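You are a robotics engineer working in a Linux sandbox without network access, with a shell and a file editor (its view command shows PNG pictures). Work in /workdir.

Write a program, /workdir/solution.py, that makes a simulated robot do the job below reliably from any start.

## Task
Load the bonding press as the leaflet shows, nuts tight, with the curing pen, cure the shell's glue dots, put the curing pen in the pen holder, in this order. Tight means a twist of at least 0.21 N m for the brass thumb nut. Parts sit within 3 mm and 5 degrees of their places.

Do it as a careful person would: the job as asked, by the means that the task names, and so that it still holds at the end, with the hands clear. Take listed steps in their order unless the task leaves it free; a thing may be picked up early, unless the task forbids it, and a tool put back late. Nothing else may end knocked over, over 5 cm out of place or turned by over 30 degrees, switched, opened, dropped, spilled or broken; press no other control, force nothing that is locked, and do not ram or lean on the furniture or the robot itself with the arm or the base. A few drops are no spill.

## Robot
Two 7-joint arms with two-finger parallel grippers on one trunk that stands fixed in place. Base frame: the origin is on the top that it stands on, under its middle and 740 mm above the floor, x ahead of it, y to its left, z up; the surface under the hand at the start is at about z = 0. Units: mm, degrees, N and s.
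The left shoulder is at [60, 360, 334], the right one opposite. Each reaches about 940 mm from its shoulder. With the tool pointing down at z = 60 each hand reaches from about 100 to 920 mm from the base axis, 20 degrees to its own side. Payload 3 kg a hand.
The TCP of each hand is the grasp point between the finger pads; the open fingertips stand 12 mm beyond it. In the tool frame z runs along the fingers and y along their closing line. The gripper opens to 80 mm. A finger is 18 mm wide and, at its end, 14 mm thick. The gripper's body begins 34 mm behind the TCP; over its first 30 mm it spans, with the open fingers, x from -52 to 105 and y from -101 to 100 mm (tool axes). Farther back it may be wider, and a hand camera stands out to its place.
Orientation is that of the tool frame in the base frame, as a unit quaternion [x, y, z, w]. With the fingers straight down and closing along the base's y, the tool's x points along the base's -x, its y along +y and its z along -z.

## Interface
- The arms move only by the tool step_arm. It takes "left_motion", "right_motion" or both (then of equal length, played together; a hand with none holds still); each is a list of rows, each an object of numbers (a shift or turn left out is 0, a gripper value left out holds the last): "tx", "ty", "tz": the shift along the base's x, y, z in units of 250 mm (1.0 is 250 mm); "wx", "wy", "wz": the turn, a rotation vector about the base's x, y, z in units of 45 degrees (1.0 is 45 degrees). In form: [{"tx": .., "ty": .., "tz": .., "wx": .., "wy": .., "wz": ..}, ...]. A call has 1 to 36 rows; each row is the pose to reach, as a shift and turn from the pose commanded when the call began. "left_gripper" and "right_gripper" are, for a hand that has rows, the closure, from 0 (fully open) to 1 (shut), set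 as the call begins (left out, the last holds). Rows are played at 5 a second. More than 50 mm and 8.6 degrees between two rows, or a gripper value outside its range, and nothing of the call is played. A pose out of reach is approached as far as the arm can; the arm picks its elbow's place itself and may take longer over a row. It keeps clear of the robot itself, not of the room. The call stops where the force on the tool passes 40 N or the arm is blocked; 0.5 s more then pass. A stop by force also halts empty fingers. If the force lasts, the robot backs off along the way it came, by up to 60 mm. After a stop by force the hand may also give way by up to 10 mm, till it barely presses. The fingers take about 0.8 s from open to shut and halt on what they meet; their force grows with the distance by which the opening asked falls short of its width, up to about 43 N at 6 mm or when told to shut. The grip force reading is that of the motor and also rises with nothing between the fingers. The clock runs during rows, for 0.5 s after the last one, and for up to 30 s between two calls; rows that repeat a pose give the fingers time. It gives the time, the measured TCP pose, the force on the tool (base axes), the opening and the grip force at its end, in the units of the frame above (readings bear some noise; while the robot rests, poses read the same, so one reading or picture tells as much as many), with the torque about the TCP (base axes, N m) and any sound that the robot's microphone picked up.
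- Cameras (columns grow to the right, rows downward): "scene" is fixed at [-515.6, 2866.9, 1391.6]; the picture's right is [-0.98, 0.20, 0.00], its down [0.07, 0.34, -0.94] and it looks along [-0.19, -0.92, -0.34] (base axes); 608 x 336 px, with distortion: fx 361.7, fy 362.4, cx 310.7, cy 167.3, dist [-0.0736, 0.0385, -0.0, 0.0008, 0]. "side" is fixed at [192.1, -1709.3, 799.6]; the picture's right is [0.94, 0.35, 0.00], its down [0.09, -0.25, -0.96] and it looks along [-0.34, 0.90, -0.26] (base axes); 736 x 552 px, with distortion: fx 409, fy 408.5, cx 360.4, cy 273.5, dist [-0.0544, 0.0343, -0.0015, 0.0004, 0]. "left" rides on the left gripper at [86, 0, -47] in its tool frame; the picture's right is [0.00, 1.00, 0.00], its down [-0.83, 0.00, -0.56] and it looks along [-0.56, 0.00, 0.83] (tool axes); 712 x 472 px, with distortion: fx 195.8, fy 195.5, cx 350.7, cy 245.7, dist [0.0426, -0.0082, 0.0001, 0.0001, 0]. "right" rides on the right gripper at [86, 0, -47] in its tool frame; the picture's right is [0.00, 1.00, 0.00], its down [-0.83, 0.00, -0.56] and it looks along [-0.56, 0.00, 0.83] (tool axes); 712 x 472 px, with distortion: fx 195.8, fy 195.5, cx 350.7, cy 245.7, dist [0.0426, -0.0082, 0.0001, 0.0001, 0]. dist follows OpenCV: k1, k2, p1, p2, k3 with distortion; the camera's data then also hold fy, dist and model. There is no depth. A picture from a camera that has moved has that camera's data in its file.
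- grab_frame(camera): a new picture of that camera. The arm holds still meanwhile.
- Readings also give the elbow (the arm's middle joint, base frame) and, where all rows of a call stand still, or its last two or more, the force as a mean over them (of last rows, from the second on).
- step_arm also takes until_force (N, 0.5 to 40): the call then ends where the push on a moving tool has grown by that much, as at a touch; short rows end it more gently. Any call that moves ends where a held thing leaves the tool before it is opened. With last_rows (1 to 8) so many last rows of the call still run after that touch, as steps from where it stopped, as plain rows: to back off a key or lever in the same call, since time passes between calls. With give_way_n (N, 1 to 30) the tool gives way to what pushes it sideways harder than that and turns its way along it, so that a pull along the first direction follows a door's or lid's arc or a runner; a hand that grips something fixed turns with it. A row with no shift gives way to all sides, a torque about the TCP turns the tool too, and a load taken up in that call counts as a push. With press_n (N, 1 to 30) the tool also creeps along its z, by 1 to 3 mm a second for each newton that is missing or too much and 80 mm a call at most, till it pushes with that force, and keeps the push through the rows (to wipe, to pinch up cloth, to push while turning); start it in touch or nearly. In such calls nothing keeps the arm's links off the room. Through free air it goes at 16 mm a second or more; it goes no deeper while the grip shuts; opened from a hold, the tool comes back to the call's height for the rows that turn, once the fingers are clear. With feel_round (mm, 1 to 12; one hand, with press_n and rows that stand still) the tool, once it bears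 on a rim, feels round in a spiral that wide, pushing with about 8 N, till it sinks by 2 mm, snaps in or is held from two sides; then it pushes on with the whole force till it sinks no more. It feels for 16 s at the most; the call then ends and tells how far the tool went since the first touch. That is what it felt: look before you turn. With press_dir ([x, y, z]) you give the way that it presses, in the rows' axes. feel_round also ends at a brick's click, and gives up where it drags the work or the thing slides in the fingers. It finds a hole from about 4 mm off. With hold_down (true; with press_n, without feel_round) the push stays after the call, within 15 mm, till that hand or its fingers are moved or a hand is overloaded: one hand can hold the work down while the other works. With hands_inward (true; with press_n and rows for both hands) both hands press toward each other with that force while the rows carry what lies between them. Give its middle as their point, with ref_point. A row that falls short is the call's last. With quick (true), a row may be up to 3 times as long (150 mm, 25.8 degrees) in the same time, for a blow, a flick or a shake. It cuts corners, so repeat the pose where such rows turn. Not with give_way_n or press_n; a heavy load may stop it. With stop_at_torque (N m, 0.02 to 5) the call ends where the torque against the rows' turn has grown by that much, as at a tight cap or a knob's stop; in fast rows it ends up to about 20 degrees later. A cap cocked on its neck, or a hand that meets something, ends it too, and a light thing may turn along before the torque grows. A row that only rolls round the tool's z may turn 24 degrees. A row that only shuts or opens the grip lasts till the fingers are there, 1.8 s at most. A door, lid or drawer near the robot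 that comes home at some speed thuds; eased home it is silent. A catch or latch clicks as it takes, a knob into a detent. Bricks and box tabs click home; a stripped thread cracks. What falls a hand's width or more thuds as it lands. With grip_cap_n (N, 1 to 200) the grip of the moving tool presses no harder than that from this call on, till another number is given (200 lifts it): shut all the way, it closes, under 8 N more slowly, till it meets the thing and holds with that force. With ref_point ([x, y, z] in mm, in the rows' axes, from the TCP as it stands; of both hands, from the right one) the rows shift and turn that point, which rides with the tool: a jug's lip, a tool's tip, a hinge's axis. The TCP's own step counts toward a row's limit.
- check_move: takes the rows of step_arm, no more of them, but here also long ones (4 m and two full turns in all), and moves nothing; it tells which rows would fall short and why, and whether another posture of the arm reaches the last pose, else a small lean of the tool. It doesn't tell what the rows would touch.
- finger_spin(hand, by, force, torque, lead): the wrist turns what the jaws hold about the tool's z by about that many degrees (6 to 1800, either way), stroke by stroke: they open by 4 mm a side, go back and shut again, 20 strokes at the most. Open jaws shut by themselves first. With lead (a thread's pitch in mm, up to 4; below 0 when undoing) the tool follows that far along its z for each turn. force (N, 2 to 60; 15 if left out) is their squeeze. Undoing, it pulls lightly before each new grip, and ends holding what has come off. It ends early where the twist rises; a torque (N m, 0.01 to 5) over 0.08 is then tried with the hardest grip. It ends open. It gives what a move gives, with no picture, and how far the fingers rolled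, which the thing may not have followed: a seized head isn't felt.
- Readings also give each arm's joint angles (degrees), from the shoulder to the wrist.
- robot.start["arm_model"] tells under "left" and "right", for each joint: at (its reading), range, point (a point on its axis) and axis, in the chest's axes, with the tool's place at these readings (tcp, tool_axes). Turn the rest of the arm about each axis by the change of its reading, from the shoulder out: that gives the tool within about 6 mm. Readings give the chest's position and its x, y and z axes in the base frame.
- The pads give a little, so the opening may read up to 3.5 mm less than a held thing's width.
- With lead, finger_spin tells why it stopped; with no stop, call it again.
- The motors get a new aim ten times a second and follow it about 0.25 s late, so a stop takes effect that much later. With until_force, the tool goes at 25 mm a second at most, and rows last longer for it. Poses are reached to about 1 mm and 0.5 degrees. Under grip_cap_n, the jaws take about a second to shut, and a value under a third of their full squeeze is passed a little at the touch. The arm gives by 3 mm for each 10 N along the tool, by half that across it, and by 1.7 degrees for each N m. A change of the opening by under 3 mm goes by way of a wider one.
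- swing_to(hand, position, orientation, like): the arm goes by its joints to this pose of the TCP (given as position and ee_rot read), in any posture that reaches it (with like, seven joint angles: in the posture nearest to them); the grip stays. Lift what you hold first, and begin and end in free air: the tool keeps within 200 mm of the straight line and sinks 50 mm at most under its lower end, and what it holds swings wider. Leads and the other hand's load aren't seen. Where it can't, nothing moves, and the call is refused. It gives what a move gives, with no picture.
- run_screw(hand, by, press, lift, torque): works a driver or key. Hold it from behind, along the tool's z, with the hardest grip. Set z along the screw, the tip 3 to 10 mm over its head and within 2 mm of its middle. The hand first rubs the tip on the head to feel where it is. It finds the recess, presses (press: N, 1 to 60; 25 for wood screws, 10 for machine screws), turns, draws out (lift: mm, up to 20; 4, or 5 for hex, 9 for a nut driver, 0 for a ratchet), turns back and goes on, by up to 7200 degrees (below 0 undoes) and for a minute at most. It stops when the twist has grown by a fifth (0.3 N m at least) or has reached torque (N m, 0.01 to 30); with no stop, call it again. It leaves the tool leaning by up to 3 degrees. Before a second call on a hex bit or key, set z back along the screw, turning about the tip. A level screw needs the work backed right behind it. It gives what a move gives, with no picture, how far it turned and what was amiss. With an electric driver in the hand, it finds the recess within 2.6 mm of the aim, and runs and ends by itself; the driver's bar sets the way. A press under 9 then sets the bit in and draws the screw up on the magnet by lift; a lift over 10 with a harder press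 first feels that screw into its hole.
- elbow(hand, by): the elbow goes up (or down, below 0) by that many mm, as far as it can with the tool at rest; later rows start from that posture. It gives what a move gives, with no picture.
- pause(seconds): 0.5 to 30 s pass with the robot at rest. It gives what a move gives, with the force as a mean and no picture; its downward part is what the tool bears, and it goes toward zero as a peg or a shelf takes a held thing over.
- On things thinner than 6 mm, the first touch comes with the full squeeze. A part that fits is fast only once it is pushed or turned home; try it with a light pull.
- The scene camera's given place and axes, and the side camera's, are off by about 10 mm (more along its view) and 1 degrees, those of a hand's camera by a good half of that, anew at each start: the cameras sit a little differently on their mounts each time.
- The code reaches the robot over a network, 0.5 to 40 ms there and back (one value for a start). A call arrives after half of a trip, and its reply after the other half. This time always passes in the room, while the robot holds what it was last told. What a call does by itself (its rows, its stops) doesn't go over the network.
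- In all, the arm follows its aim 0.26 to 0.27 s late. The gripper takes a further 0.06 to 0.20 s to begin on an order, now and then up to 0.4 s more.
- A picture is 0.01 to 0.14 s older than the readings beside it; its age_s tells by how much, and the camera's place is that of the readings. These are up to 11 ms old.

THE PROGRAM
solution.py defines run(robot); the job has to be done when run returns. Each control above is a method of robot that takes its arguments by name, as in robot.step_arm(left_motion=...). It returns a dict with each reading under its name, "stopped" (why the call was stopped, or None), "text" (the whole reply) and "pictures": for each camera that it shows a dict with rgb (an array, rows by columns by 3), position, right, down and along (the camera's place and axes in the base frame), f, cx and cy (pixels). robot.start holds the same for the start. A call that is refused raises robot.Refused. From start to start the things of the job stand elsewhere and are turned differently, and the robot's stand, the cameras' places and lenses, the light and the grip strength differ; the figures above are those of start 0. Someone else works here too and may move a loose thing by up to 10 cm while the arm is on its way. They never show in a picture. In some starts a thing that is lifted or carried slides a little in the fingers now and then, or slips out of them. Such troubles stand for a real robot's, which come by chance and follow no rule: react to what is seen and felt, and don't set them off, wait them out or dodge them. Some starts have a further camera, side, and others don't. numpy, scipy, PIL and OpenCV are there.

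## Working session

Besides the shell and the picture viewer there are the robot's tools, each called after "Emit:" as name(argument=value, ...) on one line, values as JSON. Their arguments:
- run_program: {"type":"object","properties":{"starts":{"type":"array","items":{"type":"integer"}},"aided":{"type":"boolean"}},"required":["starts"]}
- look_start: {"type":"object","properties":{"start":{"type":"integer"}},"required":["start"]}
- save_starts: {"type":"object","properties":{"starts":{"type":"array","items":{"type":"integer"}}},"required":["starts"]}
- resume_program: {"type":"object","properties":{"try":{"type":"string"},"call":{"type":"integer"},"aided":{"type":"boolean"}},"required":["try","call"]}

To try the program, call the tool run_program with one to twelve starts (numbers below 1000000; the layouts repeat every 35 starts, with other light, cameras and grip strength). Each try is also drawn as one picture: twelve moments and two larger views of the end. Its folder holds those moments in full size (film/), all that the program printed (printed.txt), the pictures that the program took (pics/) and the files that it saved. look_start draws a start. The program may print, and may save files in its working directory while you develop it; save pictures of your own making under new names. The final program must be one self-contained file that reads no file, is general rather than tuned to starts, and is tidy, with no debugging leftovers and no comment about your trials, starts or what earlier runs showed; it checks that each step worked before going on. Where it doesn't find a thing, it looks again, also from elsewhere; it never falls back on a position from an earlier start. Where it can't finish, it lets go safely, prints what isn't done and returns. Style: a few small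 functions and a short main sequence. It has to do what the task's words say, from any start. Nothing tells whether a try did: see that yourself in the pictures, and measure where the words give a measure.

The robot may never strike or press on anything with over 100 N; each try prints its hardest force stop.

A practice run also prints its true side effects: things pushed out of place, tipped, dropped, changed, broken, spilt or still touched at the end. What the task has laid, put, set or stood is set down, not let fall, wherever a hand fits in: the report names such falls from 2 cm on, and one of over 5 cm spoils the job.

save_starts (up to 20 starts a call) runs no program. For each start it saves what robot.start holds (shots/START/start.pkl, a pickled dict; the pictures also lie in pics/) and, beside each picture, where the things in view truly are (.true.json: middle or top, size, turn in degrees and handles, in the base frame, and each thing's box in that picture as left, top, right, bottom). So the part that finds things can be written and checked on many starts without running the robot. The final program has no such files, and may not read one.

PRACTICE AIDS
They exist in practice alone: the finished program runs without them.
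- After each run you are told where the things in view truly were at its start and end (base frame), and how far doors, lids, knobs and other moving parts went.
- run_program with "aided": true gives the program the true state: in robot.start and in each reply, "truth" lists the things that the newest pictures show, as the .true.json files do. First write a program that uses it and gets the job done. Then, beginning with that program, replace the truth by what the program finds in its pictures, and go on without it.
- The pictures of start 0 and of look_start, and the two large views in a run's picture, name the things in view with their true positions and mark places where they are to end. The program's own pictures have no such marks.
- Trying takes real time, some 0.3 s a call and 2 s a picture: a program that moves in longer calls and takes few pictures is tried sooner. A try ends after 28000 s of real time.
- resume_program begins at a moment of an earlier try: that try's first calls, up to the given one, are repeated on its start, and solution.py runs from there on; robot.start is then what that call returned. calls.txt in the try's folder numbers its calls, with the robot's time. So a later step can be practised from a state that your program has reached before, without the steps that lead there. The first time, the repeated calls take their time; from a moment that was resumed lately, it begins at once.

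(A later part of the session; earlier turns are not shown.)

```bash
cd /workdir && cat src/p5_*.py src/p6_*.py
```

```text
# ---------------------------------------------------------------- handling things

def pose_for(held, goal, planned):
    """The hand's pose, near a planned one, at which a held thing stands upright as the goal."""
    up = held.rot.apply(UP)
    pose = planned._replace(lean=np.degrees(np.arctan2(up[0], -up[2])))
    if held.kind.period:
        pose = pose._replace(yaw=pose.yaw + wrap(goal.yaw - bearing((pose.rot * held.rot).apply([1, 0, 0])), 180))
    return pose._replace(p=goal.p - pose.rot.apply(held.p))


def in_tool_frame(thing, p, rot):
    return Thing(thing.kind, rot.inv().apply(thing.p - p), rot.inv() * thing.rot)


def lies_flat(thing):
    return thing.tilt < 4


class Worker:
    """Both hands, and what they know of the bench."""

    def __init__(self, robot):
        self.robot = robot
        self.hands = [Hand(robot, 'left'), Hand(robot, 'right')]
        self.bench = None

    # Getting about

    def allows(self, hand, poses):
        """Asks the robot whether the arm can follow the poses without meeting itself."""
        self.clear_way(hand)
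        poses = poses if len(poses) <= 36 else [poses[int(k)] for k in np.linspace(0, len(poses) - 1, 36)]
        try:
            return 'every row is in reach' in self.robot.check_move(**{hand.name + '_motion': hand.rows(poses)})['text']
        except self.robot.Refused:
            return False

    def clear_way(self, hand):
        for other in self.hands:
            if other is not hand and not other.parked:
                self.park(other)

    def park(self, hand):
        rest = hand.unpolar(60 * hand.side, 420, 380, 45 * hand.side, 0)
        hand.follow(self.way(hand, rest) or [hand.pose.at_height(380)] + hand.arc(hand.pose.at_height(380), rest))
        hand.parked = True

    def way(self, hand, pose, opening=None):
        if self.bench is None:
            return hand.arc(hand.pose, pose)
        return route(hand, hand.pose, pose, Room(self.bench), max(opening or 0, hand.width), hand.held)

    def fly(self, hand, pose, opening=None):
        self.clear_way(hand)
        path = self.way(hand, pose, opening)
        hand.parked = False
        if not path or not hand.follow(path, rest=1, opening=opening) or hand.error(pose) > 15:
            raise Trouble(f'the {hand.name} hand could not get to {pose.p.round()}')

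    # Looking

    def view_of(self, hand, p, height, swing=0, slant=-.2):
        """A picture of a place from that far above it, the hand swung round by about so much; None if out of reach."""
        room = Room(self.bench)
        stances = (25 if slant < 0 else 10, slant), (45, -.2), (10, .2), (0, .6), (0, 1.)
        for (lean, slope), extra in product(stances, (0, 25, -25, 55, -55)):
            pose = Pose(p, bearing(p - hand.base) + swing + extra, lean)
            pose = pose.shifted(height * (UP - slope * heading(pose.yaw)) - pose.rot.apply(CAMERA))
            if hand.slack(pose) > 0 and room(pose, 80) >= 8:
                path = route(hand, hand.pose, pose, room, 80)
                if path and self.allows(hand, path):
                    self.fly(hand, pose, 80)
                    return hand.look()
        return None

    def views_of(self, p, height, swings, slant=-.2):
        """Pictures of a place from several sides, by the hand that is at work if it can."""
        views = []
        for hand in sorted(self.hands, key=lambda hand: gap(p, hand.base) + 300 * hand.parked):
            views += [view for swing in swings[len(views):] if (view := self.view_of(hand, p, height, swing, slant))]
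        return views

    def survey(self, stations):
        """Pictures of the whole bench from above."""
        views = []
        for hand in self.hands:
            for azimuth, radius, lean in stations:
                self.fly(hand, hand.unpolar(azimuth * hand.side, radius, HIGH, 45 * hand.side, lean), 80)
                views.append(hand.look())
            if hand.white is None:
                hand.white = bench_colour([view for view in views if view.hand is hand])
        return views

    def get_bearings(self):
        """Finds the press, calibrates both cameras on it, and finds everything else."""
        for hand in self.hands:
            hand.follow([hand.pose.at_height(max(hand.p[2], HIGH))])
        views = self.survey(STATIONS)
        p, yaw = find_press(views)
        self.bench = Bench(Thing(PRESS, p, turn(yaw)), self.hands)
        self.bench.low += 130  # nothing else is known yet, so keep above the height of the pen
        close = []
        for hand in self.hands[::-1]:
            close += [view for stance in ((300, 0, -.2), (230, -70, .3), (160, 0, .2), (230, 70, .3))
                      if (view := self.view_of(hand, p + UP * DECK, *stance))]
        p, yaw = calibrate(close + [view for view in views if view.sees(p + UP * DECK) and gap(view.eye, p) < 300], p, yaw)
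        self.bench = Bench(Thing(PRESS, p, turn(yaw)), self.hands)
        self.bench.take_stock(views)

    def find_near(self, kind, p, reach=130):
        """Looks for a thing round where it was."""
        views = self.views_of(at_height(p, 0), 250, (0, 60, -60))
        found = self.bench.search(kind, views, Chart(p, (reach, reach), 2)) if views else []
        for thing in found:
            close = self.views_of(thing.p, 160, (40, -40)) if kind is GLASS else []
            self.bench.things.append(replace(measure(kind, thing.p, thing.yaw, close + views), checked=True))

    def loose(self, kind):
        """The things of a kind that lie on the bench; looks over the bench again if none is known."""
        for stations in (OTHER_STATIONS, STATIONS, None):
            if things := [thing for thing in self.bench.things if thing.kind is kind and not thing.placed]:
                return things
            if stations:
                self.bench.things += self.bench.search(kind, self.survey(stations), self.bench.top)
        raise GiveUp(f'no {kind.name} is to be found')

    def recheck(self, thing, views):
        """Measures a thing afresh. If it is gone from its place, looks for it and reports the trouble."""
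        kind = thing.kind
        p, rot, score = fit(kind.edges, thing.p, thing.rot, views, kind.moves)
        if score > kind.sure and gap(p, thing.p) < 3.5:
            thing.p, thing.rot = p, rot
        elif not (thing.checked and score > kind.sure / 3):
            self.bench.things.remove(thing)
            self.find_near(kind, thing.p)
            raise Trouble(f'the {kind.name} is not where it was')
        thing.checked = False

    # Taking and setting down

    def hover(self, room, pose, opening):
        """A pose short of a grip, from which the camera sees the thing."""
        near = pose.shifted(30 * UP)
        back = near.shifted(-70 * pose.rot.apply(UP))
        return back if room.along(back, near, opening) >= min(4, room(pose, opening)) else near.shifted(70 * UP)

    def choose(self, thing, goals, holds):
        """The best grip that the robot says it can make, or None."""
        room, refusals = Room(self.bench, [thing]), Counter()
        for grip in grips(self.hands, thing, goals, holds, room):
            hand, hold, _, take, put, goal = grip
            taking, putting = (hand, round(take.yaw), take.lean), (hand, round(put.yaw), put.lean, goal)
            if refusals[taking] or refusals[putting] > 1 or refusals[hand] > 60:
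                continue
            near, lifted, over = take.shifted(30 * UP), take.shifted(thing.kind.drop * UP), put.shifted(thing.kind.drop * UP)
            there = route(hand, hand.pose, self.hover(room, take, hold.wide), room, hold.wide)
            onward = route(hand, lifted, over, room, hold.width, in_tool_frame(thing, take.p, take.rot))
            if not there or not self.allows(hand, there + [near, take]):
                refusals.update([taking, hand])
            elif not onward or not self.allows(hand, there + [near, take, lifted] + onward + [put]):
                refusals.update([putting, hand])
            else:
                return grip
        return None

    def close_in(self, hand, pose, opening, name):
        """Lowers the open fingers round a thing."""
        hand.follow([pose.shifted(30 * UP), pose.shifted(22 * UP)], speed=25)
        hand.settle(pose.shifted(22 * UP))
        if not hand.follow([pose.shifted(1.5 * UP)], speed=5, until_force=6) or not hand.settle(pose):
            self.let_go(hand, opening)
            raise Trouble(f'the fingers met something at the {name}')

    def take(self, grip):
        """Looks once more, grips the thing and lifts it."""
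        hand, hold, thing, planned = grip[:4]
        self.fly(hand, self.hover(Room(self.bench, [thing]), planned, hold.wide), hold.wide)
        yaw = thing.yaw
        self.recheck(thing, [hand.look()])
        pose = hold.pose(thing, planned.yaw + wrap(thing.yaw - yaw, 180) * bool(hold.turns), planned.lean)
        self.close_in(hand, pose, hold.wide, thing.kind.name)
        hand.set_opening(0)
        if not -3.5 < hand.width - hold.width < 1.5:
            self.let_go(hand, hold.wide)
            raise Trouble(f'the fingers did not close on the {thing.kind.name}')
        if hold.turns:  # the jaws have turned it into line with them
            thing.rot = turn(thing.yaw - wrap(thing.yaw - hand.pose.yaw, 90))
        hand.held, hand.grip = in_tool_frame(thing, hand.p, hand.rot), grip
        hand.held.p[1] = 0
        self.bench.things.remove(thing)
        hand.follow([pose.shifted(thing.kind.drop * UP)], speed=8)
        self.check_width(hand)

    def let_go(self, hand, opening):
        hand.set_opening(opening)
        hand.held = None
        hand.follow([hand.pose.shifted(12 * UP)], speed=6)
        hand.follow([hand.pose.shifted(45 * UP)], speed=25)

    def has_lost(self, hand):
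        return hand.width < hand.grip.hold.width - 4.5 or 'left the' in (hand.stopped or '')

    def check_width(self, hand):
        if self.has_lost(hand):
            raise Trouble(f'the {hand.held.kind.name} slipped out of the fingers')

    def check_hold(self, hand):
        """Measures how far a held thing has slid down in the fingers, and gives the height of its foot."""
        self.check_width(hand)
        held, kind = hand.held, hand.held.kind
        p, rot = hand.p + hand.rot.apply(held.p), hand.rot * held.rot
        found, _, score = best_fit(kind.close or kind.edges, [p - slip * UP for slip in (0, 4, 8)], rot, [hand.look()], RISE, 1.)
        if score > kind.sure / 2 and abs(found[2] - p[2]) > 1.3:
            held.p, p = hand.rot.inv().apply(found - hand.p), found
        return p[2]

    def is_down(self, hand, goal):
        self.check_width(hand)
        limit = goal.p[2] + goal.kind.play
        return (hand.p + hand.rot.apply(hand.held.p))[2] < limit or self.check_hold(hand) < limit

    def lower(self, hand, goal, planned):
        """Lowers a held thing till it bears; where it lands on a rim, feels for the way in."""
        self.check_hold(hand)
        pose = pose_for(hand.held, goal, planned)
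        start = pose.shifted((goal.kind.entry if goal.placed else 8) * UP)
        hand.follow([start], speed=12)
        hand.settle(start, .35)
        end = pose.at_height(max(pose.p[2] - 6, RIM_CLEAR if goal.kind is DISPLAY and goal.placed else 0))
        hand.follow([end], speed=2.5, until_force=4)
        if self.is_down(hand, goal):
            return True
        if goal.placed:
            hand.step([{}] * 5, press_n=10, feel_round=4, press_dir=[0, 0, -1])
        return self.is_down(hand, goal)

    def carry(self, hand, goal, planned):
        """Takes a held thing to its goal and lowers it there."""
        over = pose_for(hand.held, goal, planned).shifted(goal.kind.drop * UP)
        self.fly(hand, over)
        for _ in range(3):
            if self.lower(hand, goal, planned):
                return
            hand.follow([hand.pose.at_height(over.p[2])], speed=10)
        raise Trouble(f'the {goal.kind.name} would not go into its place')

    def set_down(self, hand, goal, planned):
        self.carry(hand, goal, planned)
        self.let_go(hand, hand.grip.hold.narrow)
        self.bench.things.append(replace(goal))

    def put_back(self, hand):
        thing = hand.grip.thing
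        self.set_down(hand, replace(thing, placed=thing.kind is PEN), hand.grip.take)
        self.bench.things[-1].placed = False

    def slide(self, thing):
        """Bears on a thing with the fingertips and slides it into the open."""
        room = Room(self.bench, [thing])
        for shift in slides(self.bench, self.hands, thing)[:6]:
            for hand, opening, pose in touches(self.hands, thing, shift, room)[:40]:
                near, hover = pose.shifted(25 * UP), self.hover(room, pose, opening)
                there = route(hand, hand.pose, hover, room, opening)
                if there and self.allows(hand, there + [near, pose, pose.shifted(shift / 2), pose.shifted(shift)]):
                    self.fly(hand, hover, opening)
                    self.recheck(thing, [hand.look()])
                    hand.follow([near], speed=25)
                    hand.settle(near, 1.)
                    hand.follow([pose.shifted(-12 * UP)], speed=3, until_force=2)
                    steps = int(np.linalg.norm(shift) / 4) + 1
                    for count in np.diff([*range(0, steps, 33), steps]):
                        path = [hand.pose.shifted(shift * max(k, 0) / steps) for k in range(-2, count + 1)]
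                        hand.step(hand.rows(path), press_n=11, press_dir=[0, 0, -1])
                    hand.follow([hand.pose.shifted(40 * UP)], speed=12)
                    self.bench.things.remove(thing)
                    return self.find_near(thing.kind, thing.p + shift * .7)
        raise GiveUp(f'no hand can get at the {thing.kind.name}')

    def bring_out(self, thing):
        """Moves a thing that can't be taken straight to its place to where it can."""
        holds = HOLDS[thing.kind] + SPARE_HOLDS.get(thing.kind, [])
        if grip := lies_flat(thing) and self.choose(thing, free_spots(self.bench, thing), holds):
            self.take(grip)
            self.set_down(grip.hand, grip.goal, grip.put)
        elif thing.kind in (PIN, PEN):
            raise GiveUp(f'no hand can get at a {thing.kind.name}')
        else:
            self.slide(thing)

    def pick_for(self, goal):
        """Takes up a thing of the goal's kind, in a grip that will do for the goal."""
        for _ in range(6):
            thing = min(self.loose(goal.kind), key=lambda thing: gap(thing.p, goal.p))
            if grip := lies_flat(thing) and self.choose(thing, [goal], HOLDS[goal.kind]):
                self.take(grip)
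                return grip
            self.bring_out(thing)
        raise GiveUp(f'the {goal.kind.name} stays out of reach')

    def recover(self):
        """Puts back what a hand still holds, or looks for what it has lost."""
        for hand in self.hands:
            if hand.held and self.has_lost(hand):
                kind, hand.held = hand.held.kind, None
                p = hand.p
                hand.follow([hand.pose.shifted(40 * UP)], speed=15)
                self.find_near(kind, p)
            elif hand.held:
                self.put_back(hand)
# ---------------------------------------------------------------- the job

def seat(worker, kind, spot, z):
    press = worker.bench.press
    return Thing(kind, press.point([*spot, z]), press.rot, placed=True)


def retry(step, worker, *arguments):
    for _ in range(8):
        try:
            worker.recover()
            return step(worker, *arguments)
        except Trouble as trouble:
            print('trying again:', trouble)
    raise GiveUp('it kept going wrong')


def is_seated(goal, view):
    kind = goal.kind
    p, rot, score = fit(kind.close or kind.edges, goal.p, goal.rot, [view], kind.moves, 1.)
    is_seated.info = p - goal.p, np.degrees((rot * goal.rot.inv()).magnitude()), score
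    return score > kind.sure / 2 and gap(p, goal.p) < 2.5 and np.degrees((rot * goal.rot.inv()).magnitude()) < 4


def load_part(worker, goal):
    grip = worker.pick_for(goal)
    worker.set_down(grip.hand, goal, grip.put)
    if not is_seated(goal, grip.hand.look()):
        raise GiveUp('not seated')


def spin(hand, by, **limit):
    hand.read(hand.robot.finger_spin(hand=hand.name, by=by, lead=PITCH, **limit))


def nut_height(nut, view):
    p, _, score = best_fit(NUT.edges, [at_height(nut.p, z) for z in (NUT_SEAT, 102, STUD_START)], nut.rot, [view], RISE, 1.)
    nut_height.info = score
    if score < NUT.sure / 2:
        raise Trouble('a thumb nut is not on its stud')
    return p[2]


def start_nut(worker, goal):
    grip = worker.pick_for(goal)
    hand = grip.hand
    worker.carry(hand, goal, grip.put)
    spin(hand, 720)
    worker.let_go(hand, grip.hold.narrow)
    goal.p[2] = nut_height(goal, hand.look())
    worker.bench.things.append(goal)
    return grip


def screw(worker, grip, torque=None):
    hand, nut = grip.hand, grip.goal
    pose = grip.put.at_height(nut.p[2] + grip.hold.height)
    worker.fly(hand, pose.shifted(40 * UP), grip.hold.narrow)
    worker.close_in(hand, pose, grip.hold.narrow, NUT.name)
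    if torque:
        for _ in range(3):
            spin(hand, 1080, torque=torque)
            if hand.stopped:
                break
    else:
        spin(hand, max(6, (nut.p[2] - NUT_SEAT - 1) / PITCH * 360))
    worker.let_go(hand, grip.hold.narrow)
    nut.p[2] = nut_height(nut, hand.look())


def look_at_dots(worker):
    return [view for x in (45, -45) for view in worker.views_of(worker.bench.press.point([x, 0, SHELL_RIM]), 160, (0,), 0)]


def cure(worker):
    look_at_dots(worker)
    spots = [seat(worker, PEN, dot, NUT_SEAT + 10) for dot in DOTS]
    grip = worker.pick_for(spots[0])
    hand = grip.hand
    for spot in spots:
        worker.fly(hand, pose_for(hand.held, spot, grip.put).shifted(35 * UP))
        worker.check_hold(hand)
        pose = pose_for(hand.held, spot, grip.put)
        hand.follow([pose], speed=5, until_force=4)
        hand.settle(pose)
        hand.read(worker.robot.pause(seconds=4.5))
        hand.look()
        hand.follow([pose.shifted(35 * UP)], speed=15)
    worker.put_back(hand)
    hand.look()
    look_at_dots(worker)


def run(robot):
    worker = Worker(robot)
    try:
        worker.get_bearings()
        for hole in HOLES:
            retry(load_part, worker, seat(worker, PIN, hole, DECK - 10))
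        for kind, z in (SHELL, DECK), (DISPLAY, SHELL_FLOOR), (GLASS, SHELL_RIM), (PLATE, GLASS_TOP):
            retry(load_part, worker, seat(worker, kind, MIDDLE[0], z))
        first = retry(start_nut, worker, seat(worker, NUT, STUDS[0], STUD_START))
        retry(screw, worker, first)
        second = retry(start_nut, worker, seat(worker, NUT, STUDS[1], STUD_START))
        for grip in second, first, second:
            retry(screw, worker, grip, TWIST)
        retry(cure, worker)
    except (GiveUp, Trouble) as reason:
        print('not done:', reason)
    for hand in worker.hands:
        if not hand.parked:
            worker.park(hand)
```

```bash
cd /workdir && cat h_log.py mk.py ed.py lg dev.py
```

```text
# ---- development log
import re, time, pickle, traceback
np.set_printoptions(precision=1, suppress=True, linewidth=200)
LOG = open('log.txt', 'w'); DEPTH = [0]; TRUTH = []; PICS = []; T0 = time.time(); CLOCK = [0]; AIDED = [0]
TN = {'locating pin': 'locating pin', 'shell': 'grey cover shell', 'display': 'green display', 'glass': 'cover glass',
      'pressure plate': 'black pressure plate', 'thumb nut': 'brass thumb nut', 'curing pen': 'curing pen'}
def say(*a): print(f'{CLOCK[0]:5.0f} ' + ' ' * DEPTH[0] + ' '.join(map(str, a)), file=LOG, flush=True)
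def brief(x):
    if isinstance(x, Pose): return f'({x.p[0]:.1f},{x.p[1]:.1f},{x.p[2]:.1f} y{wrap(x.yaw):.0f} l{x.lean:.0f})'
    if isinstance(x, Thing): return f'<{x.kind.name.split()[-1]} {x.p}' + (f' y{x.yaw:.1f}' if x.kind.period else '') + (f' t{x.tilt:.1f}' if x.tilt > .3 else '') + (f' s{x.score:.2f} m{x.mark:.2f}>' if x.score else '>')
    if isinstance(x, Grip): return f'[{x.hand.name[0]} w{x.hold.wide} {brief(x.take)}->{brief(x.put)}]'
    if isinstance(x, (Hand, Kind)): return x.name
    if isinstance(x, (Worker, Bench, Room, Chart, Hold)): return ''
    if isinstance(x, View): return f'#{x.number}'
    if isinstance(x, (float, np.floating)): return f'{x:.2f}'
    if isinstance(x, Rot): return ''
    if isinstance(x, np.ndarray): return str(x)
    if isinstance(x, (list, tuple)): return '[' + ' '.join(brief(y) for y in x[:6]) + ']'
    return str(x)
def truth_of(kind, p):
    ts = [t for t in TRUTH if t['name'] == TN.get(kind.name)]
    if not ts: return ''
    t = min(ts, key=lambda t: np.linalg.norm(np.array(t['centre']) - p))
    return f"TRUE{t['centre']} y{t['yaw']} t{t['tilt']} z{t['foot_top_z']}"
def traced(owner, name, after=None):
    f = getattr(owner, name) if owner else globals()[name]
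    def g(*a, **k):
        say(name, *filter(None, map(brief, a))); DEPTH[0] += 1
        try: r = f(*a, **k)
        except (Trouble, GiveUp) as e: say('!!', name, e); raise
        finally: DEPTH[0] -= 1
        note = after(r, *a) if after else ''
        if r is not None or note: say(' ->', brief(r) if r is not None else '', note)
        return r
    setattr(owner, name, g) if owner else globals().__setitem__(name, g)
_look = Hand.look
def look(h):
    r = h.robot.grab_frame(camera=h.name); v = View(r['pictures'][h.name], h); v.number = len(PICS); TRUTH[:] = r.get('truth', [])
    p = dict(v.picture); p['rgb'] = cv2.imencode('.png', p['rgb'])[1]
    PICS.append((h.name, p, tuple(h.pose), h.rot.as_quat(), h.width, list(TRUTH), (h.held.kind.name, h.held.p, h.held.rot.as_quat()) if h.held else None))
    return v
Hand.look = look
_read = Hand.read
def read(h, reply):
    _read(h, reply); CLOCK[0] = reply['clock']
    far = [l[:200] for l in reply['text'].split('\n') if 'out of reach' in l]
    if h.stopped or far: say('STOP', h.name[0], brief(h.pose), 'F', reply[h.name + '_wrist_force'], re.sub(r'stopped in row |\(\w+ hand\)|the force on the tool changed.*|; the comm.*', '', h.stopped or '')[:120], *far, reply[h.name + '_joint angles'] if far else '')
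Hand.read = read
def mid(h): return h.p + h.rot.apply(h.held.point([0, 0, max(s[4] for s in h.held.kind.solids) / 2]))
traced(Worker, 'recheck', lambda r, w, t, v: brief(t) + truth_of(t.kind, t.p))
traced(Worker, 'take', lambda r, w, g: f'width {g.hand.width}')
traced(Worker, 'check_hold', lambda r, w, h: f'#{len(PICS)-1} w{h.width} held {h.held.p} centre {mid(h)} ' + truth_of(h.held.kind, h.p))
traced(Worker, 'lower', lambda r, w, h, *a: brief(h.pose) + f" F{h.reply[h.name + '_wrist_force']}")
traced(Worker, 'get_bearings', lambda r, w: '\n'.join(map(brief, w.bench.fixed[:1] + w.bench.fixed[4:] + w.bench.things)) + str([h.mount for h in w.hands]) + str(calibrate.info))
for n in ('choose', 'slide', 'find_near', 'survey', 'put_back'): traced(Worker, n)
traced(Bench, 'search')
traced(None, 'is_seated', lambda r, g, v: brief(is_seated.info) + truth_of(g.kind, g.p))
traced(None, 'nut_height', lambda r, g, v: brief(nut_height.info) + truth_of(g.kind, g.p))
traced(None, 'spin', lambda r, h, *a: brief(h.pose) + f" rolled {h.reply.get('fingers rolled')} w{h.width}")
for n in ('load_part', 'start_nut', 'screw', 'cure', 'look_at_dots'): traced(None, n)
_W = Worker.__init__
def W(w, robot): _W(w, robot); globals()['WORKER'] = w
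Worker.__init__ = W
_run = run
def run(robot):
    AIDED[0] = 'truth' in robot.start
    import cProfile, pstats
    prof = cProfile.Profile()
    try: prof.runcall(_run, robot)
    except Exception: say(traceback.format_exc()); print(traceback.format_exc()[-600:])
    pstats.Stats(prof, stream=open('prof.txt', 'w')).sort_stats('cumtime').print_stats(45)
    say('END', round(time.time() - T0))
    pickle.dump((PICS, {h.name: (h.mount, h.white) for h in WORKER.hands}), open('pics.pkl', 'wb'))
import sys,glob
# mk.py [harness]  -> lib.py (all parts) and solution.py (parts + harness)
text='\n\n'.join(open(f).read() for f in sorted(glob.glob('src/p*.py')))
open('lib.py','w').write(text)
for h in sys.argv[1:]: text+='\n\n'+open(h).read()
open('solution.py','w').write(text)
def sub(f,*pairs):
    import glob
    f=glob.glob(f'/workdir/src/{f}*')[0] if len(f)==2 else f
    s=open(f).read()
    for a,b in pairs:
        assert a in s,(f,a); s=s.replace(a,b)
    open(f,'w').write(s)
#!/bin/bash
# lg run [from-pattern] [width]
grep -v "^ *[0-9]* *search\|check_hold \(left\|right\)$\| take \[\| recheck <" runs/$1*/log.txt | sed -n "/${2:-.}/,\$p" | cut -c1-${3:-190}
import pickle,glob,time,sys,os
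from lib import *
np.set_printoptions(precision=2,suppress=True,linewidth=160)
def mkhands(s=0):
    class Rb: pass
    rb=Rb(); rb.start=pickle.load(open(f'shots/{s%35}/start.pkl','rb'))
    return {n:Hand(rb,n) for n in ('left','right')}
def load(s,run='01[67]'):
    log,truth=pickle.load(open(glob.glob(f'runs/{run}_start{s}/log.pkl')[0],'rb')); H=mkhands(s); out=[]
    for tag,n,p,pose,w in log:
        p=dict(p); p['rgb']=cv2.imdecode(p['rgb'],1); H[n].pose=Pose(*pose); H[n].width=w; H[n].p=H[n].pose.p
        H[n].rot=Rot.from_matrix(np.array([p['right'],p['down'],p['along']]).T@np.array([[0,1,0],[-.8277,0,-.5611],[-.5611,0,.8277]]))
        v=View(p,H[n]); v.tool=H[n].pose; v.tag=tag; out.append(v)
    return H,out,truth
def save(n,im): cv2.imwrite('v/'+n+'.png',np.ascontiguousarray(np.clip(im,0,255).astype(np.uint8)[...,::-1] if im.ndim==3 else np.clip(im,0,255).astype(np.uint8)))
def ortho(v,c,z,hx,hy,res,im=None):
    a,b=np.meshgrid(np.arange(-hx,hx+1e-6,res),np.arange(-hy,hy+1e-6,res),indexing='ij')
    uv=v.pixels(np.stack([c[0]+a,c[1]+b,z+0*a],-1)).astype(np.float32)
    return cv2.remap(v.rgb if im is None else im,uv[...,0],uv[...,1],cv2.INTER_CUBIC)
def tile(ims,n):
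    ims=list(ims)
    while len(ims)%n: ims.append(ims[0]*0)
    return np.vstack([np.hstack(ims[i:i+n]) for i in range(0,len(ims),n)])
STARTS=[0,1,2,3,4,5,6,7,8,9,10,11,12,13,33]

def loadc(s):
    H,V,T=load(s); q,y,c=pickle.load(open('cal.pkl','rb'))[s]
    for n in H: H[n].mount,H[n].white=c[n]
    return H,V,T,(q,y)
def tof(T,v): 
    ts=[t for t in T if t['name']==v.tag]; return min(ts,key=lambda t:gap(t['centre'],v.tool.p))
STARTS.remove(12)

def runpics(run):
    d=glob.glob(f'runs/{run}*')[0] if not os.path.isdir(f'runs/{run}') else f'runs/{run}'
    P,cal=pickle.load(open(d+'/pics.pkl','rb')); s=int(d.split('start')[1]); H=mkhands(0); out=[]
    for n in H: H[n].mount,H[n].white=cal[n]
    for n,p,pose,q,w,T,held in P:
        p=dict(p); p['rgb']=cv2.imdecode(p['rgb'],1); h=H[n]; h.pose=Pose(*pose); h.p=h.pose.p; h.rot=Rot.from_quat(q); h.width=w
        v=View(p,h); v.tool=h.pose; v.T=T; v.held=held; v.trot=h.rot; v.number=len(out); out.append(v)
    return H,out
def zoom(v,p,half=40,k=4):
    u=v.pixels(np.array(p,float)).round().astype(int)
    im=cv2.copyMakeBorder(v.rgb,half,half,half,half,cv2.BORDER_CONSTANT); u=np.clip(u,0,[v.rgb.shape[1]-1,v.rgb.shape[0]-1])
    return cv2.resize(im[u[1]:u[1]+2*half,u[0]:u[0]+2*half],None,fx=k,fy=k,interpolation=cv2.INTER_CUBIC)

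KINDS={k.name:k for k in (PIN,SHELL,DISPLAY,GLASS,PLATE,NUT,PEN)}
TN = {'locating pin': 'locating pin', 'shell': 'grey cover shell', 'display': 'green display', 'glass': 'cover glass',
      'pressure plate': 'black pressure plate', 'thumb nut': 'brass thumb nut', 'curing pen': 'curing pen'}
def true_near(v,kind,p):
    ts=[t for t in v.T if t['name']==TN[kind.name]]
    return min(ts,key=lambda t:np.linalg.norm(np.array(t['centre'])-p)) if ts else None
```

```bash
cd /workdir && ls runs | tr '\n' ' '; echo; ls v | tr '\n' ' '; echo; cat t_sv.py t_ly.py h_drop.py; nproc; free -g
```

```text
002_start1 004_start0 005_start0 006_start0 007_start0 008_start0 009_start0 010_start0 011_start0 012_start0 013_start0 014_start0 015_start0 016_start0 016_start33 016_start4 017_start1 017_start10 017_start11 017_start12 017_start13 017_start2 017_start3 017_start5 017_start6 017_start7 017_start8 017_start9 018_start13 019_start2 020_start2 021_start1 021_start5 022_start5 023_start10 023_start14 023_start17 
a.png b.png c.png 
from dev import *
import cProfile,pstats
def one(s):
    H,V,T,(q,y)=loadc(s); V=[v for v in V if v.tag in ('survey',) or v.tag.startswith('s') and v.tag!='shell' and 'shell' not in v.tag]
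    b=Bench(Thing(PRESS,q,turn(y)),list(H.values())); b.take_stock(V)
    b.things=[t for t in b.things if t.kind is not PIN]
    b.search(PIN,V,b.top,count=6)
    tp=[t['centre'] for t in T if t['name']=='locating pin']
    print(s,len(V),' '.join(f"{'T' if min(gap(t.p,c) for c in tp)<4 else 'f'}{t.mark:.2f}/{t.score:.2f}" for t in b.log))

for s in STARTS: t=time.time(); one(s)
print(time.time()-t)
from dev import *
import lib
lib.MARK=.05
K={k.name:k for k in vars(lib).values() if isinstance(k,Kind)}
for s in (10,14,17):
    H,V=runpics(f'023_start{s}'); fx,low=pickle.load(open(f'runs/023_start{s}/bench.pkl','rb'))
    T=[Thing(K[n],p,Rot.from_quat(q)) for n,p,q in fx]; b=Bench(T[0],list(H.values())); b.fixed=T; b.low=cv2.dilate(low,np.ones((5,5)))
    for name,t,g,vs,cs,known in pickle.load(open(f'runs/023_start{s}/drops.pkl','rb')):
        if name not in (PIN.name,PEN.name): continue
        b.things=[Thing(K[n],p,Rot.from_quat(q)) for n,p,q in known]; c=np.array(t['centre'])
        print(s,name,c,'tilt',t['tilt'],'yaw',t['yaw'])
        for kind in ((PIN,LYING_PIN) if name==PIN.name else (PEN,LYING_PEN)):
            t0=time.time(); b.search(kind,[V[k] for k in vs],Chart(g,(170,170),2))
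            print('   ',kind.name,' '.join(f"{'T' if gap(x.p,c)<8 else 'f'}{x.mark:.2f}/{x.score:.2f}" for x in b.log),end=' ')
            for x in b.log:
                if gap(x.p,c)<8 and kind in UPRIGHT and t['tilt']>45:
                    for vv in (vs,cs,cs[:1],cs[1:]):
                        r=[fit(kind.edges,x.p,turn(x.yaw+a),[V[k] for k in vv]) for a in (0,180)]
                        print(f'| {gap(r[0][0],c):.1f} y{Thing(kind,*r[0]).yaw:.0f} {r[0][2]:.2f}/{r[1][2]:.2f}',end=' ')
            print(f'{time.time()-t0:.1f}s')
def _run(robot):
    w = Worker(robot); w.get_bearings()
    pickle.dump(([(t.kind.name, t.p, t.rot.as_quat()) for t in w.bench.fixed], w.bench.low), open('bench.pkl', 'wb'))
    out = []
    for thing in sorted(w.bench.things, key=lambda t: t.kind is not PIN):
        try:
            kind = thing.kind
            if kind is GLASS and not lies_flat(thing) or kind is NUT and any(o[0] == NUT.name for o in out): continue
            if kind is GLASS: w.slide(thing); thing, = w.loose(GLASS)
            grip = w.choose(thing, free_spots(w.bench, thing), HOLDS[kind])
            if not grip: continue
            h = grip.hand; w.take(grip)
            end = grip.put.shifted((90 if kind is not PEN else 60) * UP); d = heading(np.random.uniform(0, 360)) * 25
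            w.fly(h, end.shifted(-3 * d))
            h.step(h.rows([end.shifted((k - 2) * d) for k in range(5)]), 60); h.held = None
            h.read(robot.pause(seconds=1.5))
            known = [(t.kind.name, t.p, t.rot.as_quat()) for t in w.bench.things]
            vs = w.views_of(grip.goal.p, 250, (0, 60, -60) if kind in (PIN, PEN) else (0,))
            ts = [t for t in TRUTH if t['name'] == TN[kind.name] and all(gap(t['centre'], k[1]) > 5 for k in known)]
            if not ts: say('LOST', kind.name); continue
            t = min(ts, key=lambda t: gap(t['centre'], grip.goal.p)); c = np.array(t['centre'])
            say('DROPPED', kind.name, grip.goal.p, t['centre'], t['yaw'], t['tilt'], t['foot_top_z'])
            w.bench.things.append(Thing(PEN if False else kind if kind is not PEN else SHELL, at_height(c, 0), turn(t['yaw']), placed=True))
            cs = w.views_of(at_height(c, 0), 150, (40,), .5) + w.views_of(at_height(c, 0), 150, (-40,)) if kind in (PIN, PEN) else []
            out.append((kind.name, t, grip.goal.p, [v.number for v in vs], [v.number for v in cs], known))
        except (Trouble, GiveUp) as e:
            say('trouble', e)
            for h in w.hands:
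                if h.held: h.held = None; h.set_opening(80)
    pickle.dump(out, open('drops.pkl', 'wb'))
2
               total        used        free      shared  buff/cache   available
Mem:               3           0           3           0           0           3
Swap:              0           0           0
```

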